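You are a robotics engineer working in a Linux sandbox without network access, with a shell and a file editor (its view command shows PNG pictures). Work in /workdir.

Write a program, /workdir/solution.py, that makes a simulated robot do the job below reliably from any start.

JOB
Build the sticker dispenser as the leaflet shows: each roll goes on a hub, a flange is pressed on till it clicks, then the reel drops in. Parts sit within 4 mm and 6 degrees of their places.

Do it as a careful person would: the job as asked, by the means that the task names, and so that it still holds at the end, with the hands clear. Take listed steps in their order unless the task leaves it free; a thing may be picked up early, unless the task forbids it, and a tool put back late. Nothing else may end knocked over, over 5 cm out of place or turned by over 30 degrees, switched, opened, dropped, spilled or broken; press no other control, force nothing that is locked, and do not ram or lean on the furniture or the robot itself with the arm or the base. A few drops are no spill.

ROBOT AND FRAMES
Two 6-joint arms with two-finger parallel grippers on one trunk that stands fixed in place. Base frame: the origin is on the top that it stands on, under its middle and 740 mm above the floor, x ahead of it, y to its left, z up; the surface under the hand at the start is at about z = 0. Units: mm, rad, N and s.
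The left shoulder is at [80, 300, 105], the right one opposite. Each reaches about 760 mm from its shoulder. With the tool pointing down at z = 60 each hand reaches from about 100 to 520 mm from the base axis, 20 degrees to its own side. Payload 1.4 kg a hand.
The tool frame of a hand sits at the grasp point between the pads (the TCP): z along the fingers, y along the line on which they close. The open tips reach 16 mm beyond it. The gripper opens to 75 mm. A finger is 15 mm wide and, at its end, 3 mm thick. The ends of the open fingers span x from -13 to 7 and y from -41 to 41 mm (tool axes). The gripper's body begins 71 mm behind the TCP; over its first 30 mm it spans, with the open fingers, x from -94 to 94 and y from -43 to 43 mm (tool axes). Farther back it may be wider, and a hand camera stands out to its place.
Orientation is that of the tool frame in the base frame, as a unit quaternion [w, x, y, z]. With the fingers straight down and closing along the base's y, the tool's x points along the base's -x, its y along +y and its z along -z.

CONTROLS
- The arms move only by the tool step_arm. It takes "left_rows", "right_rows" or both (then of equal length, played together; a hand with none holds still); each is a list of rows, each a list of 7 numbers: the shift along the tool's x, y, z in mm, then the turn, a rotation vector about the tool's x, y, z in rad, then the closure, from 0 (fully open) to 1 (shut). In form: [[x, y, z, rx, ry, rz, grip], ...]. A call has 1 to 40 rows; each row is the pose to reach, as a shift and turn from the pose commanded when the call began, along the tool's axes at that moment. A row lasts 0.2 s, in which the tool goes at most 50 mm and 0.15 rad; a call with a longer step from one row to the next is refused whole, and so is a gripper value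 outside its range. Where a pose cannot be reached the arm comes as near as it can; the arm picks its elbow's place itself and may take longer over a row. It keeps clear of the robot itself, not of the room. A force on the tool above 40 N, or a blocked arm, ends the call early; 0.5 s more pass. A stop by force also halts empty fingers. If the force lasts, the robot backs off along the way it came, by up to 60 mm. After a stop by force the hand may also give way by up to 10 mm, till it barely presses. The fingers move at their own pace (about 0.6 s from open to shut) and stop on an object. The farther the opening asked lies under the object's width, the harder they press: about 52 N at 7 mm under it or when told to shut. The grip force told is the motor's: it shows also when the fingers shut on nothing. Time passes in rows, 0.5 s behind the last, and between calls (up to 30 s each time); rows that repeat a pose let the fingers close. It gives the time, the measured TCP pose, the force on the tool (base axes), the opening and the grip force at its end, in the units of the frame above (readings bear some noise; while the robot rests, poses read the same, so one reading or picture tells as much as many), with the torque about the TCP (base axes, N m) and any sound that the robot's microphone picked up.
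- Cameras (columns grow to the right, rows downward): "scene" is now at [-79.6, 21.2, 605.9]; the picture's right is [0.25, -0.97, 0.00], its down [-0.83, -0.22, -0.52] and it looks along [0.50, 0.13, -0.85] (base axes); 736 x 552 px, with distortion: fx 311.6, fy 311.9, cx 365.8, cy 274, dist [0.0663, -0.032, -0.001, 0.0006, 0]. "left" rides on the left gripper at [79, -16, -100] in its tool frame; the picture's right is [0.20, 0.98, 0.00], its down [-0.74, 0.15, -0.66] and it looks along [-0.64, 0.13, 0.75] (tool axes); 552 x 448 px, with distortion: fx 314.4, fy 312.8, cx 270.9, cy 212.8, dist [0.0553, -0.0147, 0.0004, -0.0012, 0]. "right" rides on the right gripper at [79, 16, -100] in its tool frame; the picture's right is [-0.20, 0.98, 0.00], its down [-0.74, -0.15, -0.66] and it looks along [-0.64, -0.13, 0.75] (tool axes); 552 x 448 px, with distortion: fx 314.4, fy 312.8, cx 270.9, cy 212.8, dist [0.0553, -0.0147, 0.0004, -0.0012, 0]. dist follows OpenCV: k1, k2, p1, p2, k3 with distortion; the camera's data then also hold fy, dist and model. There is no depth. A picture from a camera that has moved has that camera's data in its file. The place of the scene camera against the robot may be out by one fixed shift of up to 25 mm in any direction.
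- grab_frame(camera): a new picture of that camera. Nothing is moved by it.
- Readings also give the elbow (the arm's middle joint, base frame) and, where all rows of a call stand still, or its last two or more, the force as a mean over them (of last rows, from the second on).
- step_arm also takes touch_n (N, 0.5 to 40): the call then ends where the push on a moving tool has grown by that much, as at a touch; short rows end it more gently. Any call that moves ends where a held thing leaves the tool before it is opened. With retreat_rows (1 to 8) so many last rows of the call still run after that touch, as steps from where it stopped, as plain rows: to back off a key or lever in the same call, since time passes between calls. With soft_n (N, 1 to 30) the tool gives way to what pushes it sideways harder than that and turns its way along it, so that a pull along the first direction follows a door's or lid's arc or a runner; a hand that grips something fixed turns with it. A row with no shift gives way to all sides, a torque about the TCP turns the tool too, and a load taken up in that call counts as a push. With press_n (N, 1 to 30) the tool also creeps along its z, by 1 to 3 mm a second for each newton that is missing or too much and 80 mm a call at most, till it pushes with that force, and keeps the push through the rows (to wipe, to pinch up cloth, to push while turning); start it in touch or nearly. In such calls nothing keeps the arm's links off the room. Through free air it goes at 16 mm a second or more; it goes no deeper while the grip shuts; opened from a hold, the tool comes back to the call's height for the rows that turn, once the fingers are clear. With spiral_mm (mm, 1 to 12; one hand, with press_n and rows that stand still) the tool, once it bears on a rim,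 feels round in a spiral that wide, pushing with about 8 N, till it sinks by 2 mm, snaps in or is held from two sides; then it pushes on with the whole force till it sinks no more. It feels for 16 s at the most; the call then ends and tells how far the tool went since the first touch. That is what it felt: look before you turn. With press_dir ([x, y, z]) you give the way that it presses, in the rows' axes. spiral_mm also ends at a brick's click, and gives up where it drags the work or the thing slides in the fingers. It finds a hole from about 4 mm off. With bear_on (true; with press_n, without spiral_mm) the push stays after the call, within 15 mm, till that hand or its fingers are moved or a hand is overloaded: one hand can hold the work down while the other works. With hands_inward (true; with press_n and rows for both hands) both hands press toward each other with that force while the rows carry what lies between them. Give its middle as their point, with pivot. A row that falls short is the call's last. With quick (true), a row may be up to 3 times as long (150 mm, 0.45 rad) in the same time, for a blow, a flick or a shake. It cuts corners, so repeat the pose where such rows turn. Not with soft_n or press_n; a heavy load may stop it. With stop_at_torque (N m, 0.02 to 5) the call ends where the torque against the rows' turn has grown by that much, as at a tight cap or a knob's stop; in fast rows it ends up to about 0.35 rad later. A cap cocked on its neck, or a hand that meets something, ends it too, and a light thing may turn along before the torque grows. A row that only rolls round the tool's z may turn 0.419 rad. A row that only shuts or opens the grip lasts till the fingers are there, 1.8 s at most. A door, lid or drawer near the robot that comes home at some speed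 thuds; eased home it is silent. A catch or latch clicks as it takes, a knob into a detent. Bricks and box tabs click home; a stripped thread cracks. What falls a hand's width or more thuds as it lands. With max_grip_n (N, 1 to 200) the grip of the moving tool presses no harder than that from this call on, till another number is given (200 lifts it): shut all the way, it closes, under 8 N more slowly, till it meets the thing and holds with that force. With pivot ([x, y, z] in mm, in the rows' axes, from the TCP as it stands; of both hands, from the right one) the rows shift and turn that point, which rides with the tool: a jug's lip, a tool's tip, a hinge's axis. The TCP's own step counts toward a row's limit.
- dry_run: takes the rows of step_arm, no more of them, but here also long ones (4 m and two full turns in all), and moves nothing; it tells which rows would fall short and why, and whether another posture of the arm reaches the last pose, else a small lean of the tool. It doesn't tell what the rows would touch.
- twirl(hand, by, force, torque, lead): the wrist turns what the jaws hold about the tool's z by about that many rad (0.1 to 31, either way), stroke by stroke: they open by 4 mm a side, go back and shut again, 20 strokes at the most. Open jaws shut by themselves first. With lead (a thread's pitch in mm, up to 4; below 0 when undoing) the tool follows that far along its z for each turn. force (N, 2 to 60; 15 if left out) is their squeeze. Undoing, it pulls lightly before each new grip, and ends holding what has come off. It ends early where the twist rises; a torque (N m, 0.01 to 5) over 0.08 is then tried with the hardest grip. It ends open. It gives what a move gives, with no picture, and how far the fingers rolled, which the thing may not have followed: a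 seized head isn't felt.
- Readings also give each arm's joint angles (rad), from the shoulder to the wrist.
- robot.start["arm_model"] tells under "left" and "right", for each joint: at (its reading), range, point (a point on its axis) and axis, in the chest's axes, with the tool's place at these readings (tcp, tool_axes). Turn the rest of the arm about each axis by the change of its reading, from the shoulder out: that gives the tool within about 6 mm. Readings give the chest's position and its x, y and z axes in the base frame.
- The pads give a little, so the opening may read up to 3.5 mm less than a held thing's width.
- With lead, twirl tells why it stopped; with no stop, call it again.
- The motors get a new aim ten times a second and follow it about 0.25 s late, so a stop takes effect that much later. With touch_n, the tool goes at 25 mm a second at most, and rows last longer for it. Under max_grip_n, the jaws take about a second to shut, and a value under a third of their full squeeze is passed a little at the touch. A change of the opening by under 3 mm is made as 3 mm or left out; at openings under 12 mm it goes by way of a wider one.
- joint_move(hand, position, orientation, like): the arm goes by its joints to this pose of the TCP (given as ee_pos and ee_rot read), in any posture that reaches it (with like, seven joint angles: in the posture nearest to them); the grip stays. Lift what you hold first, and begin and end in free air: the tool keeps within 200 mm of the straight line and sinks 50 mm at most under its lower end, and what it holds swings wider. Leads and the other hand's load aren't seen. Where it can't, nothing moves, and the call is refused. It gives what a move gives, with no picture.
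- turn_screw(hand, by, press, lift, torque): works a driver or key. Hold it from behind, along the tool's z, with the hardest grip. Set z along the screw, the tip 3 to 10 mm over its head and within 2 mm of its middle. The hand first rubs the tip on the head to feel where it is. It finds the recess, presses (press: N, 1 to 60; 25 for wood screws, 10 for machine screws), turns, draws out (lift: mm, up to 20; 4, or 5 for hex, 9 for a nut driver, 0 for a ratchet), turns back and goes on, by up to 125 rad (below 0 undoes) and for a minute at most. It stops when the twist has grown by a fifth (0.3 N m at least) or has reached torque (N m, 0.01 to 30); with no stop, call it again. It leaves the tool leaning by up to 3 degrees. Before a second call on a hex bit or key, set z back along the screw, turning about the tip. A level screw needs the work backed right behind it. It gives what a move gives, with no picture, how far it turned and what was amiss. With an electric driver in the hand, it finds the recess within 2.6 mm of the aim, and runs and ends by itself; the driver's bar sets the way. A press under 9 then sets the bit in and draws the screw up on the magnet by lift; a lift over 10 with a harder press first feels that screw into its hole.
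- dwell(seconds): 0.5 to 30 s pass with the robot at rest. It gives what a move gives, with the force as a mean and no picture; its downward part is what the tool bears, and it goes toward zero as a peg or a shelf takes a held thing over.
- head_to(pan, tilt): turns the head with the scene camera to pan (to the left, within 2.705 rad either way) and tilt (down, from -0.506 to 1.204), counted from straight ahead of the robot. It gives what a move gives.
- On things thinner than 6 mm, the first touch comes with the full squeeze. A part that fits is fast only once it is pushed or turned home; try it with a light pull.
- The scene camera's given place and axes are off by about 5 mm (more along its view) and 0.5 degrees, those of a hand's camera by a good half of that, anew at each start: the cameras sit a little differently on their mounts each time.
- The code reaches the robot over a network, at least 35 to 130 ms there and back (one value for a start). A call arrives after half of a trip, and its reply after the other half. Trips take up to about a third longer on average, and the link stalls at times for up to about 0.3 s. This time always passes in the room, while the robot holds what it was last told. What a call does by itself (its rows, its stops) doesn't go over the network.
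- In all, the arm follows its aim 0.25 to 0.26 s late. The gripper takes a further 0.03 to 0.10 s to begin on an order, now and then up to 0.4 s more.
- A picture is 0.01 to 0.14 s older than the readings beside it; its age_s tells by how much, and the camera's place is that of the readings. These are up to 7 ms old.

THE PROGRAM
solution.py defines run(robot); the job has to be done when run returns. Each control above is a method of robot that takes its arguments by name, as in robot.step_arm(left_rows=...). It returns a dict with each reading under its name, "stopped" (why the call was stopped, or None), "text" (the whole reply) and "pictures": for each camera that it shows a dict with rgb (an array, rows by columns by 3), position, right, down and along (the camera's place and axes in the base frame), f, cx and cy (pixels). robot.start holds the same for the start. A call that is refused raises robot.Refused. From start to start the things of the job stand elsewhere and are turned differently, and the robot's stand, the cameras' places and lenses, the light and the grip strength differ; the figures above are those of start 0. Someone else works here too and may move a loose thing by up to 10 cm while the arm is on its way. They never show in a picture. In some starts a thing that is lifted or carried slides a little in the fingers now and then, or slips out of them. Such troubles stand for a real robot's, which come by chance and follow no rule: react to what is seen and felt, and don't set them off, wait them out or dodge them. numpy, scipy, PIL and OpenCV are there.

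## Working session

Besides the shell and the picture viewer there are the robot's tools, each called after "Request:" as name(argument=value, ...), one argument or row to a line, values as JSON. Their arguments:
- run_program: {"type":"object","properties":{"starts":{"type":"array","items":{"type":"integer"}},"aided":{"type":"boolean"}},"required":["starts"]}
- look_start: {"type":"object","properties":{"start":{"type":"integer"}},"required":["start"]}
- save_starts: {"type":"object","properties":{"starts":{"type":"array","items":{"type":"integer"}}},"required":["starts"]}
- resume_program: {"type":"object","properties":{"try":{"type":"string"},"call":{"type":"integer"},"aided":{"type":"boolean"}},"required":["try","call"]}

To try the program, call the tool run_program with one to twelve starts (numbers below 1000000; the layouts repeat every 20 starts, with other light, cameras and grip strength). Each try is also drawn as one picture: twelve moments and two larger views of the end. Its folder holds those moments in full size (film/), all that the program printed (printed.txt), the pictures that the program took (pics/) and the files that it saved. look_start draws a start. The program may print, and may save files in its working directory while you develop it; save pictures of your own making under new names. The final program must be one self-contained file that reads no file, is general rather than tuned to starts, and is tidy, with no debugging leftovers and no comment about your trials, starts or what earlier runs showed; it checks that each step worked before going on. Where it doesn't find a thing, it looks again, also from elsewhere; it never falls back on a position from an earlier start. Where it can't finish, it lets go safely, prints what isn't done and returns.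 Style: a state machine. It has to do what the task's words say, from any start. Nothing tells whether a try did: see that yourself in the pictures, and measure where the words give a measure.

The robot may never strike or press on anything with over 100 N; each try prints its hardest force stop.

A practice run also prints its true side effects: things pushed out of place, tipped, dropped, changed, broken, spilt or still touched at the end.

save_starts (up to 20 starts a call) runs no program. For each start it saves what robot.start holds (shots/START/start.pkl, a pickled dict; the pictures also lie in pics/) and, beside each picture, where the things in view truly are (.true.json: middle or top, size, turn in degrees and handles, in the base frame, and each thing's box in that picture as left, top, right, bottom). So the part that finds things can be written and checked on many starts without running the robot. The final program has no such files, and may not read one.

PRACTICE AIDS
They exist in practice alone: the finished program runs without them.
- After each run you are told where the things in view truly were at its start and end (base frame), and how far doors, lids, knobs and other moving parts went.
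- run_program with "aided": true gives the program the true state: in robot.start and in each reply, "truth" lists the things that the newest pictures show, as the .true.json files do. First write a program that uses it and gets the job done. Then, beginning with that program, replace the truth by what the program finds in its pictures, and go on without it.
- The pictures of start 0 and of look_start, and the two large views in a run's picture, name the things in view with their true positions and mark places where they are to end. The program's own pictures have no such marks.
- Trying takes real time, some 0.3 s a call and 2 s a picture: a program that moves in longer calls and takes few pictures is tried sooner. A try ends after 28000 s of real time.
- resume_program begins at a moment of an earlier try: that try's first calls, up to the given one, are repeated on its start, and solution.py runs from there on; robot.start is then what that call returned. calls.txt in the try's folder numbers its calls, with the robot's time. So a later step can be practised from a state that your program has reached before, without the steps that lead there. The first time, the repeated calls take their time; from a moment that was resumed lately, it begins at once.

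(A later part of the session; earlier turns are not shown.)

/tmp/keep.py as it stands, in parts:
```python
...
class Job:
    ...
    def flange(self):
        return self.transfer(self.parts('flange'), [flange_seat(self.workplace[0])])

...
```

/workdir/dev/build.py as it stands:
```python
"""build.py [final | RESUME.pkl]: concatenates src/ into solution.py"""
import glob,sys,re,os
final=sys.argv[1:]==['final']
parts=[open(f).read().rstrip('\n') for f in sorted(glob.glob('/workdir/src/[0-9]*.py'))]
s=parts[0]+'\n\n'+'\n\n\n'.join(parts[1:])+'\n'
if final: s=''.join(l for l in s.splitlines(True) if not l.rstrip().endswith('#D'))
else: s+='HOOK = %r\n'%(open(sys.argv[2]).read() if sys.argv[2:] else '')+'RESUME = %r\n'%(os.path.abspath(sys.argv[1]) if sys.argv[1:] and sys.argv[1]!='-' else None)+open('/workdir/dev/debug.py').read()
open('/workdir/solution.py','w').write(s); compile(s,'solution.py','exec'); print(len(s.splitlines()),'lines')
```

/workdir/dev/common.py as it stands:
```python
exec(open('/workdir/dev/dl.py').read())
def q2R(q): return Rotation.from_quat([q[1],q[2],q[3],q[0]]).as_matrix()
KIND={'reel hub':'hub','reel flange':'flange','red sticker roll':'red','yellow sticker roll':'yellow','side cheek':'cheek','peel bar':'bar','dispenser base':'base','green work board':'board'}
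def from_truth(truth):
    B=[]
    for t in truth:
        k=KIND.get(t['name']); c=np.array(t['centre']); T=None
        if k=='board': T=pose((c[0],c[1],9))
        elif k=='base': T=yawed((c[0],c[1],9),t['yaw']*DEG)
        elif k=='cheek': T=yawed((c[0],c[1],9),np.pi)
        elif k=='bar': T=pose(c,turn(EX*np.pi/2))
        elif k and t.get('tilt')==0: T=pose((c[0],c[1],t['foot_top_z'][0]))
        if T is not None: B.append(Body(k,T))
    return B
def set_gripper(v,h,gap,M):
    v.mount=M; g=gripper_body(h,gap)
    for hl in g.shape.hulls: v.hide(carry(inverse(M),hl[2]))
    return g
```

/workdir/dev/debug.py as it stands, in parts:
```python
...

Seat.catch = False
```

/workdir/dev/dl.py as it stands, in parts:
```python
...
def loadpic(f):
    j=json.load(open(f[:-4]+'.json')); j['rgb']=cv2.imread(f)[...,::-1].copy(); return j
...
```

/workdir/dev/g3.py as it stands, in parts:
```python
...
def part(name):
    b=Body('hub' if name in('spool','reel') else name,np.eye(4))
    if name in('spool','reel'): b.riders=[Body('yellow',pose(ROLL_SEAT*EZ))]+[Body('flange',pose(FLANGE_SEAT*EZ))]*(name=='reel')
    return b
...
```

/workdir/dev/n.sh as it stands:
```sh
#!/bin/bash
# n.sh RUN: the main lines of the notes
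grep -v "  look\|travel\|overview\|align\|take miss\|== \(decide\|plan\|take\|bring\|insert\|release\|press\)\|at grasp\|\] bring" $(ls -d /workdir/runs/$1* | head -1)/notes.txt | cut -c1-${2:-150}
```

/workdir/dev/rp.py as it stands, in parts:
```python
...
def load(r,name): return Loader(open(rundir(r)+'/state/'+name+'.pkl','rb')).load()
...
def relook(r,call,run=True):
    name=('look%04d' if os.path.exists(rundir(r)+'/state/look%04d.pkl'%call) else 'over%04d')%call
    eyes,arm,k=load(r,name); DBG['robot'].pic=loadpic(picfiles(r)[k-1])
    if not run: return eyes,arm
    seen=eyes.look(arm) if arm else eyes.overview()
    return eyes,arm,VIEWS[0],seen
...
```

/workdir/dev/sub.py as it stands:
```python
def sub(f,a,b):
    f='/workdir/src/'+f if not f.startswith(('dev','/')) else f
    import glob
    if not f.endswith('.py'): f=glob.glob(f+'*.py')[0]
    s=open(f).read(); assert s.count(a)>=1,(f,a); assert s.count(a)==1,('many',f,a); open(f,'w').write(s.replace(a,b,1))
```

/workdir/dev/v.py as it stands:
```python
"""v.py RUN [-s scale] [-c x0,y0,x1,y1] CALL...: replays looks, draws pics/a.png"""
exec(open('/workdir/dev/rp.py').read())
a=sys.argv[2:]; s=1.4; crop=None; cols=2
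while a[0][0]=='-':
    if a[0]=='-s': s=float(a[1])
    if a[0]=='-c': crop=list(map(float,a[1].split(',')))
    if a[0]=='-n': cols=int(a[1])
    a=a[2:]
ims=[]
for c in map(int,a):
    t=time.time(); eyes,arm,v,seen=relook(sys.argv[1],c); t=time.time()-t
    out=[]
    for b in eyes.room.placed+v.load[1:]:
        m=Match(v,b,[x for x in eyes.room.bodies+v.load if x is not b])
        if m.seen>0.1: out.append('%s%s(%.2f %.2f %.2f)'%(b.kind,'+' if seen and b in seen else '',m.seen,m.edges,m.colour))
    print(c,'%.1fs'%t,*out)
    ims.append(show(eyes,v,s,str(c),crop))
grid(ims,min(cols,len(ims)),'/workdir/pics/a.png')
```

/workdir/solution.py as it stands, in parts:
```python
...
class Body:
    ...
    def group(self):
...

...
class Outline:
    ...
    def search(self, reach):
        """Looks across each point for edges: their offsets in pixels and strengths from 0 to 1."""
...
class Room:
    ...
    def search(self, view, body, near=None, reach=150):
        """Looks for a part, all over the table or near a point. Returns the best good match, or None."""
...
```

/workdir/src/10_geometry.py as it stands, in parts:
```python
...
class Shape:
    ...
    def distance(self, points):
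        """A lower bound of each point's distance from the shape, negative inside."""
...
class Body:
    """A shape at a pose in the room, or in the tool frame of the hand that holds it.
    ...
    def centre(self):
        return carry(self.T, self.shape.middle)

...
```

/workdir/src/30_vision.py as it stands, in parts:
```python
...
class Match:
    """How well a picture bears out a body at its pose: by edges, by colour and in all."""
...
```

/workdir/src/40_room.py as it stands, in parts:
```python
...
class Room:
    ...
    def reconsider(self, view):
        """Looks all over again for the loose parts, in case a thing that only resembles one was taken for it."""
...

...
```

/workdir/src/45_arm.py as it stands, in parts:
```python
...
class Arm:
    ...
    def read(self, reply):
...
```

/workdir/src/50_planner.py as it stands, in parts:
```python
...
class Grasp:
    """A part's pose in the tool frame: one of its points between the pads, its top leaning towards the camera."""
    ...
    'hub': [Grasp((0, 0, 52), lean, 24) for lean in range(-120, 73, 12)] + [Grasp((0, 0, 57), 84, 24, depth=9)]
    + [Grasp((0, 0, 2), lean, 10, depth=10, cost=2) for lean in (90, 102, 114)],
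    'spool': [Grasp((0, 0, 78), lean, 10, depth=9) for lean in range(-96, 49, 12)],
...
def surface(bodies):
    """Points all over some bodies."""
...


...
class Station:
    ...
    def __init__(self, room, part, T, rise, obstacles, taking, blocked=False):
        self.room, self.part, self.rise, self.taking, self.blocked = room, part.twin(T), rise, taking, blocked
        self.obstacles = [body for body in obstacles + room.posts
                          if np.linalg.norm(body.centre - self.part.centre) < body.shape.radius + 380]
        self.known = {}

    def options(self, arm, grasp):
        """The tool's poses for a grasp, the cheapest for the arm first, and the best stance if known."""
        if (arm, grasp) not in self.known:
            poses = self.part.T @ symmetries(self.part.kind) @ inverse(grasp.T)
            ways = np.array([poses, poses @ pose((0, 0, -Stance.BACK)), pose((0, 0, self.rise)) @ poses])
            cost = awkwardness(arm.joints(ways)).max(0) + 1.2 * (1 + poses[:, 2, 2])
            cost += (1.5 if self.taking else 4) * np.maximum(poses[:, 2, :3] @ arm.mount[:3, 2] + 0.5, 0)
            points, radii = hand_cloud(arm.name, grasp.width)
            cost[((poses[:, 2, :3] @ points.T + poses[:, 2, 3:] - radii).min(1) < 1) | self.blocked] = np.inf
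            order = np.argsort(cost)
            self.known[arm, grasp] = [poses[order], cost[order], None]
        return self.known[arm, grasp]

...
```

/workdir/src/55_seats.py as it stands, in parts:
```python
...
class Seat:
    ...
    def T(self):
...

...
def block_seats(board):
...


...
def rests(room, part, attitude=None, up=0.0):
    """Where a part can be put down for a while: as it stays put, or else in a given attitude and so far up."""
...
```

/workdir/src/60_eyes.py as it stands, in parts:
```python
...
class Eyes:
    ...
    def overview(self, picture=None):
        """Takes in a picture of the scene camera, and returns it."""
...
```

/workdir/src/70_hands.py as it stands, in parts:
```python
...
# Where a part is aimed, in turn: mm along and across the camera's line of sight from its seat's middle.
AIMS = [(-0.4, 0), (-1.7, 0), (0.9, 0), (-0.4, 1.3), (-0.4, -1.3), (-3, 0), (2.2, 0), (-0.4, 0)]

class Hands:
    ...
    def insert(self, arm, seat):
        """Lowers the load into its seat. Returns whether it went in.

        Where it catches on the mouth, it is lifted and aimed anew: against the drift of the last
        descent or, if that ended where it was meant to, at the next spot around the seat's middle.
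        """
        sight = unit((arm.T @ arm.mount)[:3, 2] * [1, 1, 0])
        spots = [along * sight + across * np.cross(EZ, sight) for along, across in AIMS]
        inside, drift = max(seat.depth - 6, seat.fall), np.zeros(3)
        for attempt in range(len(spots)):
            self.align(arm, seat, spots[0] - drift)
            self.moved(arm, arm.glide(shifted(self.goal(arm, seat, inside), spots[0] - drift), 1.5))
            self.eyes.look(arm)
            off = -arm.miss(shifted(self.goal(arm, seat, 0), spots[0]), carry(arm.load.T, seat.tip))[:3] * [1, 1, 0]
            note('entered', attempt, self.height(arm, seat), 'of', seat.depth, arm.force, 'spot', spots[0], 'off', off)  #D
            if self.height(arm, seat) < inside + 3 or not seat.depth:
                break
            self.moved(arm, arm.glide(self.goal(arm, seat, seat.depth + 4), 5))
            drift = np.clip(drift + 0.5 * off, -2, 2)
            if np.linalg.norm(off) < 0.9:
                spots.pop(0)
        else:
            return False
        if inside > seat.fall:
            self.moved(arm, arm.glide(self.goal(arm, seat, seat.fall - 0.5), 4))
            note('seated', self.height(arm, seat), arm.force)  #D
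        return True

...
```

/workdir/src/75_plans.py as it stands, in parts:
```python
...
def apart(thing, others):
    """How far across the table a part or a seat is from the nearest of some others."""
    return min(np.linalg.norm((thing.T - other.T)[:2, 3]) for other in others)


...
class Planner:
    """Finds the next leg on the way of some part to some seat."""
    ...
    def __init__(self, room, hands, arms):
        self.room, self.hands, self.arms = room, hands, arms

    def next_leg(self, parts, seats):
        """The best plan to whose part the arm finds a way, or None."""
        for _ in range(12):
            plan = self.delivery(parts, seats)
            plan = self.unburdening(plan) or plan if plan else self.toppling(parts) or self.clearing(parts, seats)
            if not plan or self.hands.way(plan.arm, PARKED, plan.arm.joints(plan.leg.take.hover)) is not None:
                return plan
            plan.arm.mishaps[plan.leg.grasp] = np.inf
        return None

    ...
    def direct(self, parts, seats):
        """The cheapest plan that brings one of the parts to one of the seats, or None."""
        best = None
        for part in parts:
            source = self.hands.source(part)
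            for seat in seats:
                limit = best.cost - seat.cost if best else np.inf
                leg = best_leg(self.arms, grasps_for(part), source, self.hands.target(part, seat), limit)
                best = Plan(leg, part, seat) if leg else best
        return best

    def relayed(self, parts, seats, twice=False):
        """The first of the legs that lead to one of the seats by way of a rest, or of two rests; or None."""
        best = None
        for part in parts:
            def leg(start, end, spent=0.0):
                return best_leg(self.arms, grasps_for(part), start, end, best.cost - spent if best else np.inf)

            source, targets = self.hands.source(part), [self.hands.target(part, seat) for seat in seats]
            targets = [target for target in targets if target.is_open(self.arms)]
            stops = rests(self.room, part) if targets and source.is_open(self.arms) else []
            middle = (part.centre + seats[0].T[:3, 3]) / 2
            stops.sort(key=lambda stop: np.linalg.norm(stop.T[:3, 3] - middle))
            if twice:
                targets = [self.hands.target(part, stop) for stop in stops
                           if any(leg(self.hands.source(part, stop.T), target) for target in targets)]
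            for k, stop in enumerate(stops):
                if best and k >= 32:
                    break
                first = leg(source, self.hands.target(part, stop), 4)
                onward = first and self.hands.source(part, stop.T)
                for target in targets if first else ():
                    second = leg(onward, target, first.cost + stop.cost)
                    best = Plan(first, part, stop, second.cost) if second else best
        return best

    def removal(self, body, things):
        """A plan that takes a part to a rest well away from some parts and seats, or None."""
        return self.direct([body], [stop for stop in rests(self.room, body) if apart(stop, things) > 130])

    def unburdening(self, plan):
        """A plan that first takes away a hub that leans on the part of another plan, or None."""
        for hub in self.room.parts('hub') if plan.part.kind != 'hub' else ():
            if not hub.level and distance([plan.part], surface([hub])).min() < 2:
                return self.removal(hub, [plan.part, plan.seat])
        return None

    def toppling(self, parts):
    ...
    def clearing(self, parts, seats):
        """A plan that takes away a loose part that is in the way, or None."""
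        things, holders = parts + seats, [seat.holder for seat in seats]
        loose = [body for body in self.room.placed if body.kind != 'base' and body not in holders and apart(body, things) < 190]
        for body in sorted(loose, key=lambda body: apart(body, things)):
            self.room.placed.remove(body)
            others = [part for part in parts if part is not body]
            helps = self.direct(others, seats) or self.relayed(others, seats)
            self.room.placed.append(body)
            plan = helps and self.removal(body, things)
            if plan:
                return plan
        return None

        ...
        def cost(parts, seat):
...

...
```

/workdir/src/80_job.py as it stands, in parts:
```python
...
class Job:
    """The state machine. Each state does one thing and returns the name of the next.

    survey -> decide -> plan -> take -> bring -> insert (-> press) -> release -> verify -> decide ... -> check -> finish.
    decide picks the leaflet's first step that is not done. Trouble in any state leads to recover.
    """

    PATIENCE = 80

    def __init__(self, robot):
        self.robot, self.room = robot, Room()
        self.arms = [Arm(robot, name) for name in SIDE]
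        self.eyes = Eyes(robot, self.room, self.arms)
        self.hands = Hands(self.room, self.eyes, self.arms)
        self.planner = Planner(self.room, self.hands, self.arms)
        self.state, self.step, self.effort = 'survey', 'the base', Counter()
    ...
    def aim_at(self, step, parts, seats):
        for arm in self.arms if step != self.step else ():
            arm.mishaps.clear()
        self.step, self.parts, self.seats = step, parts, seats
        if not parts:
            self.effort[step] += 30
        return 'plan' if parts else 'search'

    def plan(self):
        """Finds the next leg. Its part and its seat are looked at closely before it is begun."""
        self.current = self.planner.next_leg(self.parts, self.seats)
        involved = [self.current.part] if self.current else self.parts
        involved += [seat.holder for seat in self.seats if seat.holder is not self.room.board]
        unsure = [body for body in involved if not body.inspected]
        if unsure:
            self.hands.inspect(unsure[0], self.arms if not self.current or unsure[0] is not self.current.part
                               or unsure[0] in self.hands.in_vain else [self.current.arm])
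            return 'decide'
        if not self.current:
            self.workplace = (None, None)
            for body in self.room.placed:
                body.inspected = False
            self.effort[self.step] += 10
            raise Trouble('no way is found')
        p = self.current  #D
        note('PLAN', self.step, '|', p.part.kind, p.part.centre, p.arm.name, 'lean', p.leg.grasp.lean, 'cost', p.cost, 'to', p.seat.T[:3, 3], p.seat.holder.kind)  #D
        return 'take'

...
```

```bash
cd /workdir && python3 - <<'E'
exec(open('/workdir/dev/sub.py').read())
sub('75','''        self.room, self.hands, self.arms = room, hands, arms

''','''        self.room, self.hands, self.arms = room, hands, arms
        self.dead_ends = defaultdict(set)

    def source(self, part):
        """The station at which a part is taken where it is now, without the grasps to which no way leads."""
        station = self.hands.source(part)
        station.barred = self.dead_ends[part]
        return station

''')
sub('75','''        for _ in range(12):
''','''        self.dead_ends.clear()
        for _ in range(12):
''')
sub('75','''            plan.arm.mishaps[plan.leg.grasp] = np.inf
''','''            self.dead_ends[plan.part].add((plan.arm, plan.leg.grasp))
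''')
sub('75','''            source = self.hands.source(part)
            for seat''','''            source = self.source(part)
            for seat''')
sub('75','''source, targets = self.hands.source(part), [''','''source, targets = self.source(part), [''')
sub('50','''        self.known = {}
''','''        self.known, self.barred = {}, set()
''')
sub('50','''            cost[((poses[:, 2, :3] @ points.T + poses[:, 2, 3:] - radii).min(1) < 1) | self.blocked] = np.inf
''','''            too_low = (poses[:, 2, :3] @ points.T + poses[:, 2, 3:] - radii).min(1) < 1
            cost[too_low | self.blocked | ((arm, grasp) in self.barred)] = np.inf
''')
sub('dev/debug.py','''Seat.catch = False''','''Seat.catch = False
Body.score = 0.0
Planner.dead_ends = defaultdict(set)''')
E
cat >> dev/rp.py <<'E'
Body.score = 0.0
Planner.dead_ends = defaultdict(set)
E
python3 dev/build.py; cat > dev/w1.py <<'E'
exec(open('/workdir/dev/rp.py').read())
np.set_printoptions(precision=2,suppress=True,linewidth=160)
import time
j=load('040_start112','job_plan0072')
t=time.time()
p=j.planner.next_leg(j.parts,j.seats)
print(time.time()-t, [(a.name,g.lean) for s in j.planner.dead_ends.values() for a,g in s], p and (p.part.kind,p.arm.name,p.leg.grasp.lean,p.cost,p.seat.T[:3,3],p.seat.depth))
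e,a,v,seen=relook('040_start106',7)
for b in e.room.placed: b.score=Match(v,b,[o for o in e.room.bodies if o is not b]).score
print([(b.kind,b.centre.round(),round(b.score,1)) for b in e.room.placed if not b.snug])
t=time.time(); e.room.reconsider(v); print(time.time()-t)
print([(b.kind,b.centre.round(),round(b.score,1)) for b in e.room.placed if not b.snug])
E
python3 dev/w1.py
```

```text
2690 lines
3.8292319774627686 [('left', 60)] ('hub', 'right', 84, np.float64(12.796925741747678), array([ 209.7 , -154.76,   11.97]), 0.0)
[('base', array([385.,  18.,  51.]), np.float64(4.9)), ('yellow', array([ 252., -578.,   27.]), np.float64(0.0)), ('hub', array([ 337., -199.,   53.]), np.float64(2.3)), ('hub', array([384., 194.,  53.]), np.float64(1.9)), ('flange', array([ 233., -207.,   15.]), np.float64(6.1)), ('flange', array([252., 240.,  15.]), np.float64(5.6)), ('red', array([439., 334.,  30.]), np.float64(3.7))]
6.210666179656982
[('base', array([385.,  18.,  51.]), np.float64(4.9)), ('yellow', array([ 441., -317.,   30.]), np.float64(3.6)), ('hub', array([ 337., -199.,   53.]), np.float64(2.3)), ('hub', array([384., 194.,  53.]), np.float64(2.0)), ('flange', array([ 233., -207.,   15.]), np.float64(6.1)), ('flange', array([252., 240.,  15.]), np.float64(5.6)), ('red', array([439., 334.,  30.]), np.float64(3.7))]
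```

```bash
cd /workdir && cat > dev/w1.py <<'E'
exec(open('/workdir/dev/rp.py').read())
np.set_printoptions(precision=2,suppress=True,linewidth=160)
e,a=relook('040_start106',1,run=False)
f=sorted(glob.glob('runs/040_start106/pics/*scene*.png')); print(f[:3])
e.overview(loadpic(f[0]))
print([(b.kind,b.centre.round(),round(float(b.score),1)) for b in e.room.placed if not b.snug])
E
python3 dev/w1.py; dev/n.sh 040_start105 170 | sed -n '1,200p' | awk '{n=substr($1,2)+0; if(n>=255&&n<=430) print}'
```

```text
['runs/040_start106/pics/000_scene.png', 'runs/040_start106/pics/009_scene.png', 'runs/040_start106/pics/022_scene.png']
[('base', array([385.,  18.,  51.]), 4.8), ('yellow', array([ 252., -578.,   27.]), -0.0), ('hub', array([ 337., -199.,   53.]), 2.3), ('hub', array([384., 194.,  53.]), 1.9), ('flange', array([ 233., -207.,   15.]), 6.0), ('flange', array([252., 240.,  15.]), 5.7)]
[257 394s] gap 51.8 54 26.3
[269 414s] entered 0 14.91 of 24 [-0.5 -0.1  0.7] spot [-0.1  0.4  0. ] off [-0.3  0.2  0. ]
[270 416s] seated -2.53 [0.  0.3 0.8]
[271 418s] press 7 None -3.74 [ 2.7 -0.5  5.5] [ 0.4 -2.3  1.2] [-0.3 -0.4 -0.3]
[275 423s] == verify (582/751)
[277 426s] left hub True True [0.5 0.4] 
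[278 426s] workplaces [52.3 55.8]
[278 426s] PLAN the hub for the red roll | hub [371.5 305.5  27.8] right lean 114 cost 24.79 to [ 369.7 -222.2   43.8] board
[283 451s] PLAN the hub for the red roll | hub [373.2 304.8  32.9] right lean 114 cost 25.86 to [ 369.7 -222.2   43.8] board
[291 464s] gap 18.5 10 52.2
[291 464s] TROUBLE the hub was not gripped
[291 464s] == recover (607/795)
[301 492s] PLAN the hub for the red roll | hub [373.1 304.   31.6] right lean 114 cost 25.93 to [ 369.7 -222.2   43.8] board
[308 504s] gap 18.5 10 52.0
[308 504s] TROUBLE the hub was not gripped
[308 504s] == recover (632/833)
[318 532s] PLAN the hub for the red roll | hub [373.2 304.7  31.4] right lean 102 cost 23.98 to [ 369.7 -222.2   43.8] board
[326 546s] gap 8.8 10 51.7
[336 561s] entered 0 -0.21 of 0.0 [1.2 0.7 1.8] spot [-0.2 -0.4  0. ] off [ 0.2  0.1 -0. ]
[339 565s] == verify (684/904)
[339 565s] left hub True False 
[340 565s] PLAN the hub for the red roll | hub [ 368.2 -263.    26.8] right lean 84 cost 12.37 to [ 264.7 -290.3   12. ] board
[343 570s] PLAN the hub for the red roll | hub [ 368.4 -271.    27.5] right lean 84 cost 12.25 to [ 264.7 -290.3   12. ] board
[348 579s] gap 22.8 24 52.5
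[349 581s] REPLY step_arm stopped in row 7 (right hand): the held thing left the tool; the commanded pose is now the measured one stopped in row 7 (right hand): the held 
[349 581s] TROUBLE the hub has slipped in the fingers
[349 581s] == recover (699/928)
[359 600s] PLAN the hub for the red roll | hub [ 372.7 -262.1   26.9] right lean 60 cost 11.58 to [ 330.1 -163.3   11. ] board
[362 604s] PLAN the hub for the red roll | hub [ 372.  -269.4   23.2] right lean 72 cost 17.29 to [ 264.7 -235.9   12. ] board
[368 614s] gap 22.8 24 51.8
[378 626s] entered 0 0.37 of 0.0 [-0.4 -0.9  1.7] spot [-0.3 -0.2  0. ] off [-0.6 -0.8  0. ]
[381 629s] == verify (746/984)
[381 629s] left hub True False 
[382 629s] PLAN the hub for the red roll | hub [ 262.4 -264.1   47.2] right lean -12 cost 4.13 to [ 330.1 -163.3   11. ] board
[389 645s] gap 23.1 24 52.1
[401 660s] entered 0 9.96 of 10 [2.2 1.  6.6] spot [-0.4 -0.1  0. ] off [1.1 0.9 0. ]
[406 665s] entered 1 4.27 of 10 [ 0.4 -0.2  1. ] spot [-0.4 -0.1  0. ] off [-0.3 -0.6  0. ]
[407 666s] seated -0.0 [-0.3 -1.4  1.3]
[408 667s] press 7 None -0.79 [-0.6 -1.8  5.9] [0.6 0.5 0.8] [ 0.1 -0.   0.1]
[412 672s] == verify (796/1041)
[412 672s] left hub True True 
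[413 672s] PLAN the red roll | red [257.1 177.7  30.2] right lean -24 cost 5.75 to [ 330.1 -163.    33. ] hub
[418 683s] gap 52.8 54 20.4
[428 696s] entered 0 58.28 of 66.0 [4.3 2.6 1.6] spot [-0.4 -0.1  0. ] off [-2.2 -0.7  0. ]
[429 701s] seated -1.88 [0.6 0.7 1.1]
[430 703s] press 7 None -2.24 [-0.9 -1.9  4.8] [1.2 0.1 0.4] [ 0.1 -0.1 -0.1]
```

```bash
cd /workdir && dev/n.sh 040_start105 150 | awk '{n=substr($1,2)+0; if(n<=255) print}' | grep -v "seated\|press\|verify"; grep "MOVED\|LOST\|NEW" runs/040_start105/notes.txt | cut -c1-150; python3 dev/v.py 040_start105 -s 0.8 -n 3 281 286 288 305 323 346
```

```text
[0 0s] == survey base? cheek? cheek? bar? yellow? red? hub? hub? flange? flange? (0/0)
[17 39s] PLAN cheek 1 | cheek [436.5 221.4  48.5] left lean -12 cost 5.06 to [371.2 108.5  14.8] base
[26 57s] gap 9.4 10 52.0
[36 72s] entered 0 7.57 of 14.0 [-3.2  1.6 -0.9] spot [-0.4 -0.1  0. ] off [0.4 0.1 0. ]
[42 80s] left cheek True True [0.5 0.3] [174.5   0.3] 
[43 80s] PLAN cheek 2 | hub [ 407.4 -149.5   43.6] left lean -120 cost 9.88 to [330.6 306.5  43.8] board
[46 88s] PLAN cheek 2 | hub [ 407.6 -149.7   43.7] left lean -120 cost 10.11 to [330.6 306.5  43.8] board
[51 98s] gap 22.8 24 51.9
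[60 113s] entered 0 0.05 of 0.0 [-0.4  0.2  0.5] spot [-0.4 -0.1  0. ] off [ 0.1 -0.2  0. ]
[63 117s] left hub True False 
[64 117s] PLAN cheek 2 | cheek [ 435.5 -178.6   48.6] right lean -12 cost 6.17 to [370.1 -65.1  15. ] base
[72 132s] gap 9.4 10 52.0
[83 146s] entered 0 6.88 of 14.0 [1.9 0.  0.2] spot [-0.4  0.1  0. ] off [ 0.5 -0.2  0. ]
[89 154s] left cheek True True [174.3   0.3] [0.3 0.3] 
[90 154s] workplaces [30.7 51.1 35.1]
[90 154s] PLAN the hub for the yellow roll | hub [331.1 206.8  55. ] left lean -36 cost 5.71 to [ 330.1 -163.3   11. ] board
[96 176s] gap 22.8 24 52.2
[111 194s] entered 0 9.64 of 10 [ 1.  -2.2  3.3] spot [-0.2  0.3  0. ] off [-0.4  0.1  0. ]
[116 199s] entered 1 9.58 of 10 [ 0.2 -1.3  3.7] spot [-1.   1.3  0. ] off [-0.5  0.5  0. ]
[121 204s] entered 2 9.64 of 10 [-0.3  0.8  3.3] spot [ 0.5 -0.7 -0. ] off [-0.1 -0.8  0. ]
[130 212s] entered 3 9.45 of 10 [ 2.3 -4.2  5.1] spot [0.8 1.1 0. ] off [ 0.8 -0.7  0. ]
[135 217s] entered 4 9.51 of 10 [ 1.9 -3.1  6.1] spot [0.8 1.1 0. ] off [0.1 1.4 0. ]
[143 223s] entered 5 9.55 of 10 [ 1.8 -2.9  6.1] spot [0.8 1.1 0. ] off [ 0.5 -0.1  0. ]
[150 230s] entered 6 9.53 of 10 [-2.1  2.3  2.5] spot [-1.3 -0.5  0. ] off [ 0.8 -2.1  0. ]
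[156 237s] entered 7 9.58 of 10 [ 0.1 -2.   3.3] spot [-1.3 -0.5  0. ] off [-0.1  0.2  0. ]
[157 238s] == set_aside (287/412)
[165 251s] entered 0 0.21 of 0.0 [ 1.1 -2.   4. ] spot [-0.4 -0.1  0. ] off [0.6 0.4 0. ]
[168 254s] left hub True False 
[169 254s] PLAN the hub for the yellow roll | hub [267.  264.   47.1] left lean -48 cost 6.18 to [ 330.1 -163.3   11. ] board
[174 262s] gap 22.8 24 51.9
[186 279s] entered 0 0.66 of 10 [ 0.9 -1.8  1.1] spot [-0.4  0.2  0. ] off [-0.2  0.7  0. ]
[192 289s] left hub True True 
[193 289s] PLAN the yellow roll | yellow [ 507.6 -253.3   23.7] right lean -24 cost 7.46 to [ 329.9 -163.3   33. ] hub
[197 302s] PLAN the yellow roll | yellow [ 503.2 -249.1   25.7] right lean -24 cost 5.24 to [ 329.9 -163.3   33. ] hub
[202 310s] gap 51.8 54 25.8
[213 322s] entered 0 58.93 of 66.0 [0.6 0.3 0.4] spot [-0.4 -0.1  0. ] off [-0.9 -0.2  0. ]
[219 334s] left yellow True True [471.5  69.2] [0.3 0.1] 
[220 334s] PLAN the flange on the yellow roll | flange [ 240.6 -208.6   14.8] right lean -6 cost 7.46 to [ 329.8 -163.6   77. ] hub
[227 344s] gap 18.5 20 52.3
[238 358s] entered 0 14.65 of 22.0 [1.1 0.8 0.4] spot [-0.4 -0.1  0. ] off [0.4 0.1 0. ]
[246 368s] REPLY step_arm None heard: snap
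[250 374s] left flange False False 
[251 374s] PLAN the yellow reel | hub [ 329.5 -163.8   55. ] left lean 50 cost 11.18 to [388.8  24.5  73.8] base
[0 0s]   overview 0 NEW base[370.  22.  52.] NEW cheek[436. 222.  49.] NEW cheek[ 435. -179.   49.] NEW bar[250.  22.  23.] NEW yellow[ 511. -253.   2
[7 17s]   overview 1 NEW flange[260. 360.  15.]
[355 594s]   overview 123 NEW hub[ 368. -261.   31.]Traceback (most recent call last):
  File "/workdir/dev/v.py", line 11, in <module>
    t=time.time(); eyes,arm,v,seen=relook(sys.argv[1],c); t=time.time()-t
                                   ~~~~~~^^^^^^^^^^^^^^^
  File "<string>", line 29, in relook
  File "<string>", line 17, in load
FileNotFoundError: [Errno 2] No such file or directory: '/workdir/runs/040_start105/state/over0281.pkl'
```

View /workdir/pics/a.png

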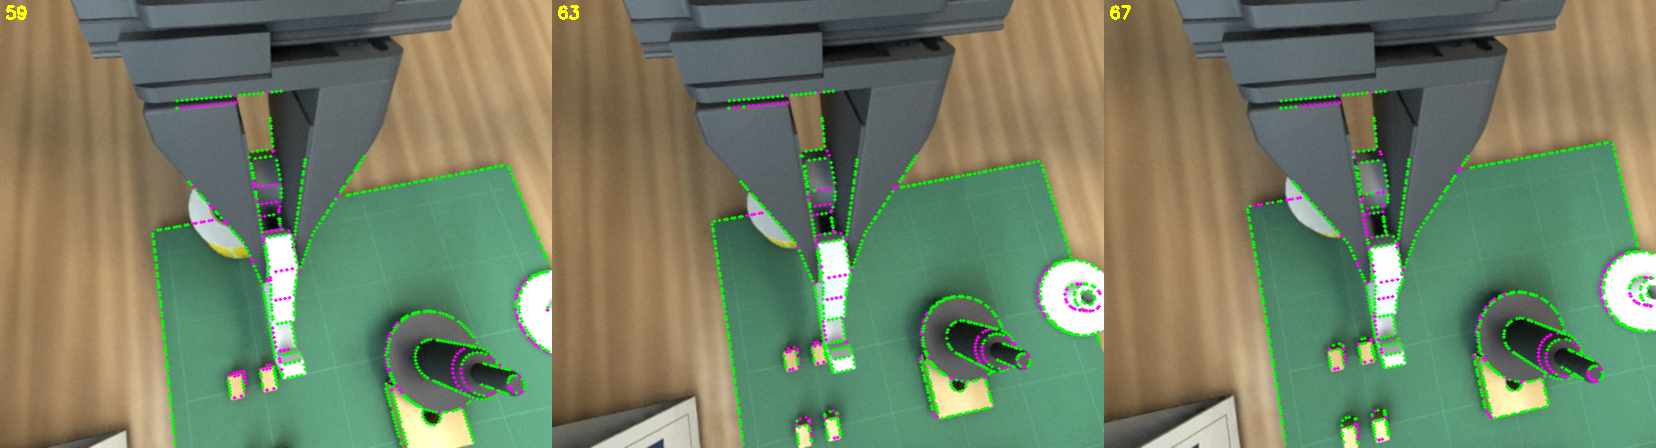

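```bash
cd /workdir; grep -l spiral runs/*/solution.py | head -3; python3 - <<'E'
import glob,re,collections
st=collections.defaultdict(list)
for r in sorted(glob.glob('/workdir/runs/03[2-9]*')+glob.glob('/workdir/runs/040*')):
    try: t=open(r+'/notes.txt').read().splitlines()
    except: continue
    cur=None
    for l in t:
        if 'PLAN' in l:
            m=re.search(r'\| (\w+) .*\] (left|right) lean (-?\d+) .* (\w+)$',l); cur=m.groups() if m else None
        m=re.search(r'entered (\d+) (\S+) of (\S+)',l)
        if m and cur and float(m.group(3))>0:
            k=(cur[0],m.group(3))
            if m.group(1)=='0': st[k].append([r[14:],cur[1],cur[2],0])
            st[k][-1][3]=int(m.group(1))+1
for k,v in st.items(): print(k,len(v),sorted(collections.Counter(x[3] for x in v).items()))
print([x for x in st[('hub','10')] if x[3]>2])
E
```

```text
runs/017_start21/solution.py
runs/017_start24/solution.py
runs/017_start25/solution.py
('cheek', '14.0') 96 [(1, 92), (2, 2), (5, 1), (6, 1)]
('yellow', '66.0') 47 [(1, 46), (2, 1)]
('flange', '22.0') 97 [(1, 97)]
('hub', '24') 98 [(1, 84), (2, 6), (3, 3), (4, 4), (5, 1)]
('hub', '10') 66 [(1, 51), (2, 8), (3, 2), (4, 1), (5, 1), (7, 1), (8, 2)]
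('red', '66.0') 48 [(1, 48)]
('bar', '16') 49 [(1, 49)]
[['032_start56', 'right', '-12', 8], ['034_start40', 'left', '-24', 3], ['034_start61', 'right', '-12', 4], ['034_start73', 'right', '-12', 3], ['039_start60', 'left', '-12', 7], ['039_start65', 'right', '-24', 5], ['040_start105', 'left', '-36', 8]]
```

```bash
cd /workdir; grep -n -B12 -A6 spiral runs/017_start21/solution.py | head -60; grep -h -i "spiral\|felt\|sank" runs/017*/notes.txt | cut -c1-250 | head; python3 dev/v.py 040_start105 -s 1 -n 3 109 111 154
```

```text
1232-        return twist_to(self.T, goal, carry(self.T, point))
1233-
1234-    def settle(self, goal, point, within=1.0, tries=4):
1235-        """Corrects by the readings till a point on the tool is where it belongs."""
1236-        for _ in range(tries):
1237-            if np.linalg.norm(self.miss(goal, point) * [1, 1, 0.8, 30, 30, 30]) < within:
1238-                return
1239-            if self.glide(goal) or np.linalg.norm(self.miss(goal, point)[:3]) > 9:
1240-                raise Trouble('the %s hand does not get to its place' % self.name)
1241-            self.lean_against(goal, 0.3)
1242-
1243-    def feel_round(self, down):
1244:        """Lets the load feel in a spiral for the hole on whose rim it bears."""
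1245-        self.read(self.robot.step_arm(**{self.name + '_rows': [[0, 0, 0, 0, 0, 0, self.closure]] * 2}, press_n=8,
1246:                                      spiral_mm=4, press_dir=(down @ skeleton(self.side, self.q)[1][:3, :3]).tolist()))
1247-        self.aim, self.anchored, self.sag = self.q, False, np.zeros(6)
1248-
1249-    def lower_load(self):
1250-        """Goes straight down, as far as the arm reaches, till the load touches something."""
1251-        drop = self.load.twin(self.T @ self.load.T).lowest() + 5
1252-        path = self.joints(np.array([shifted(self.T, -EZ * down) for down in np.arange(0, max(drop, 1), 5)]))
[278 442s] REPLY step_arm stopped in row 2 (left hand): it sank and bears again, or is held from two sides; the commanded pose is now the measured one the left tool went since the first touch: [-0.8, 0.1, -9.7] / stopped in row 2 (left hand): it sank
[643 1109s] REPLY step_arm stopped in row 2 (right hand): it sank and bears again, or is held from two sides; the commanded pose is now the measured one the right tool went since the first touch: [-5.0, -5.9, -12.4] / stopped in row 2 (right hand): i
[297 469s] REPLY step_arm stopped in row 2 (right hand): it sank and bears again, or is held from two sides; the commanded pose is now the measured one the right tool went since the first touch: [-0.2, -0.5, -10.0] / stopped in row 2 (right hand): it
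109 0.3s yellow+(0.96 0.67 0.82) flange+(0.32 0.66 0.99) hub+(1.00 0.64 0.98)
111 0.2s yellow+(0.96 0.58 0.83) flange+(0.37 0.66 0.99) hub+(1.00 0.65 0.98)
154 0.3s yellow+(0.98 0.75 0.86) flange+(0.32 0.72 0.99) hub+(1.00 0.64 0.98)
```

View /workdir/pics/a.png

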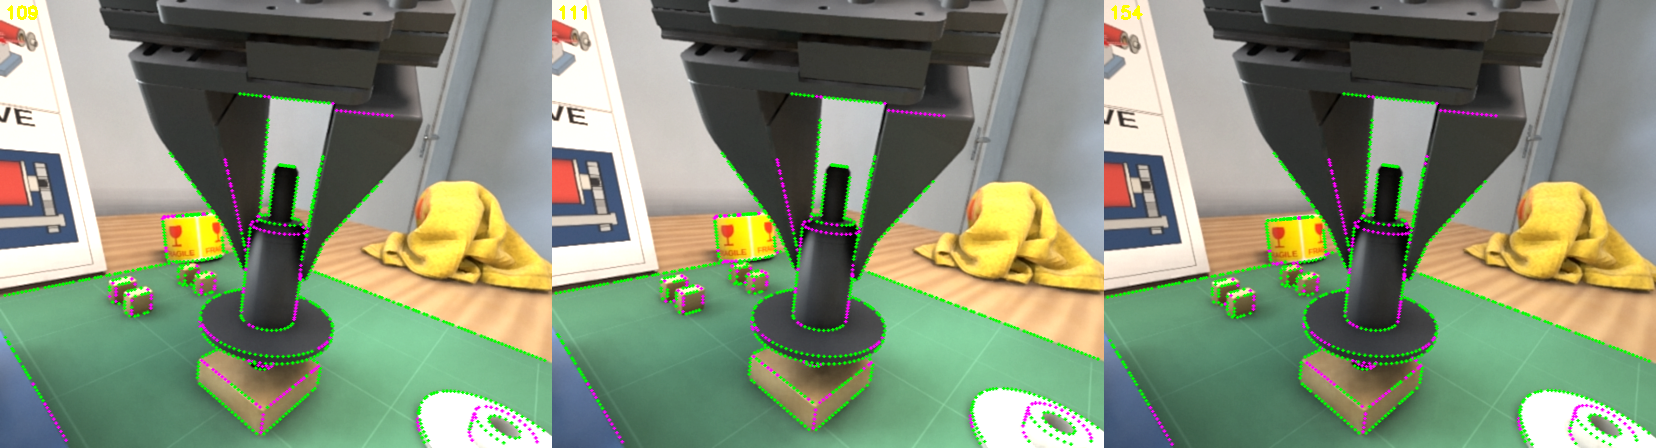

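```bash
cd /workdir && python3 - <<'E'
exec(open('/workdir/dev/sub.py').read())
sub('70','''        for attempt in range(len(spots)):
''','''        for attempt in range(13):
''')
sub('70','''                spots.pop(0)
''','''                spots.append(spots.pop(0))
''')
sub('70','''(-3, 0), (2.2, 0), (-0.4, 0)]''','''(-3, 0), (2.2, 0)]''')
sub('80','PATIENCE = 80','PATIENCE = 120')
sub('80','self.effort[step] += 30','self.effort[step] += self.PATIENCE // 3')
sub('80','self.effort[self.step] += 10','self.effort[self.step] += self.PATIENCE // 8')
sub('50','''[Grasp((0, 0, 2), lean, 10, depth=10, cost=2) for lean in (90, 102, 114)]''','''[Grasp((0, 0, z), lean, 10, depth=10, cost=2) for lean, z in ((90, 1.5), (102, 0.5), (114, -0.7))]''')
sub('75','''    def relayed(self, parts, seats, twice=False):
        """The first of the legs that lead to one of the seats by way of a rest, or of two rests; or None."""
''','''    def relayed(self, parts, seats, twice=False, avoid=()):
        """The first of the legs that lead to one of the seats by way of a rest, or of two rests; or None."""
''')
sub('75','''stops = rests(self.room, part) if targets''','''stops = self.rests_away(part, avoid) if targets''')
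sub('75','''    def removal(self, body, things):
        """A plan that takes a part to a rest well away from some parts and seats, or None."""
        return self.direct([body], [stop for stop in rests(self.room, body) if apart(stop, things) > 130])

    def unburdening(self, plan):
        """A plan that first takes away a hub that leans on the part of another plan, or None."""
        for hub in self.room.parts('hub') if plan.part.kind != 'hub' else ():
            if not hub.level and distance([plan.part], surface([hub])).min() < 2:
                return self.removal(hub, [plan.part, plan.seat])
        return None
''','''    def rests_away(self, part, things):
        """The rests for a part that are well away from some parts and seats."""
        return [stop for stop in rests(self.room, part) if apart(stop, things) > 130]

    def unburdening(self, plan):
        """A plan that first takes away a hub that leans on the part of another plan, towards a block if it can; or None."""
        hubs, things = self.room.parts('hub'), [plan.part, plan.seat]
        blocks = [block for block in block_seats(self.room.board) if not any(map(block.holds, hubs))]
        for hub in hubs if plan.part.kind != 'hub' else ():
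            if not hub.level and distance([plan.part], surface([hub])).min() < 2:
                onward = not hub.riders and (self.direct([hub], blocks) or self.relayed([hub], blocks, avoid=things))
                return onward or self.direct([hub], self.rests_away(hub, things))
        return None
''')
sub('75','''plan = helps and self.removal(body, things)''','''plan = helps and self.direct([body], self.rests_away(body, things))''')
sub('75','''    return min(np.linalg.norm((thing.T - other.T)[:2, 3]) for other in others)''','''    return min((np.linalg.norm((thing.T - other.T)[:2, 3]) for other in others), default=np.inf)''')
sub('75','''            middle = (part.centre + seats[0].T[:3, 3]) / 2
            stops.sort(key=lambda stop: np.linalg.norm(stop.T[:3, 3] - middle))
''','''            stops.sort(key=lambda stop: np.linalg.norm(stop.T[:3, 3] - (part.centre + seats[0].T[:3, 3]) / 2))
''')
E
python3 dev/build.py; cat > dev/w1.py <<'E'
exec(open('/workdir/dev/rp.py').read())
np.set_printoptions(precision=1,suppress=True,linewidth=160)
import time,re
for r in sorted(glob.glob('runs/03[2-9]*')+glob.glob('runs/040*')):
    try: t=open(r+'/notes.txt').read().splitlines()
    except: continue
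    for l in t:
        if re.search(r'PLAN (cheek \d|the \w+ roll|the flange.*|the bar) \| hub',l):
            n='job_plan%04d'%int(l.split()[0][1:])
            try: j=load(r,n)
            except Exception as e: print(r,e); break
            t0=time.time()
            p=j.planner.next_leg(j.parts,j.seats)
            print(r[5:],l.split('PLAN')[1][:110]); print('    ->',round(time.time()-t0,1), p and (p.part.kind,p.arm.name,p.leg.grasp.lean,round(float(p.cost),1),p.seat.T[:3,3],p.seat.depth)); break
E
python3 dev/w1.py
```

```text
2692 lines
032_start42  cheek 2 | hub [ 313.7 -333.    42.5] right lean 84 cost 7.56 to [ 206.3 -498.3   12. ] board
    -> 2.5 ('hub', 'right', 84, 7.6, array([ 206.3, -498.3,   12. ]), 0.0)
034_start62  cheek 2 | hub [ 315.2 -322.5   43. ] right lean 84 cost 7.54 to [ 209.  -488.3   12. ] board
    -> 2.3 ('hub', 'right', 84, 7.5, array([ 209. , -488.3,   12. ]), 0.0)
039_start65  cheek 2 | hub [ 406.4 -135.5   43. ] left lean -120 cost 10.09 to [327.5 320.2  43.8] board
    -> 4.1 ('hub', 'left', -120, 10.1, array([327.5, 320.2,  43.8]), 0.0)
039_start68  cheek 2 | hub [ 406.1 -154.2   44.3] left lean -108 cost 9.47 to [257.  305.1  43.8] board
    -> 4.0 ('hub', 'left', -96, 20.1, array([ 246. , -245.8,   12. ]), 0.0)
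040_start102  cheek 2 | hub [ 311.8 -326.2   42.8] right lean 84 cost 7.85 to [ 204.5 -491.2   12. ] board
    -> 2.3 ('hub', 'right', 84, 7.8, array([ 204.5, -491.2,   12. ]), 0.0)
040_start105  cheek 2 | hub [ 407.4 -149.5   43.6] left lean -120 cost 9.88 to [330.6 306.5  43.8] board
    -> 2.2 ('hub', 'right', -96, 21.9, array([ 315.5, -282.6,   12. ]), 0.0)
040_start108  cheek 2 | hub [ 418.3 -155.8   43.2] left lean -120 cost 9.87 to [269.7 303.7  43.8] board
    -> 2.1 ('hub', 'right', -108, 21.5, array([ 305.5, -295.5,   43.8]), 0.0)
```

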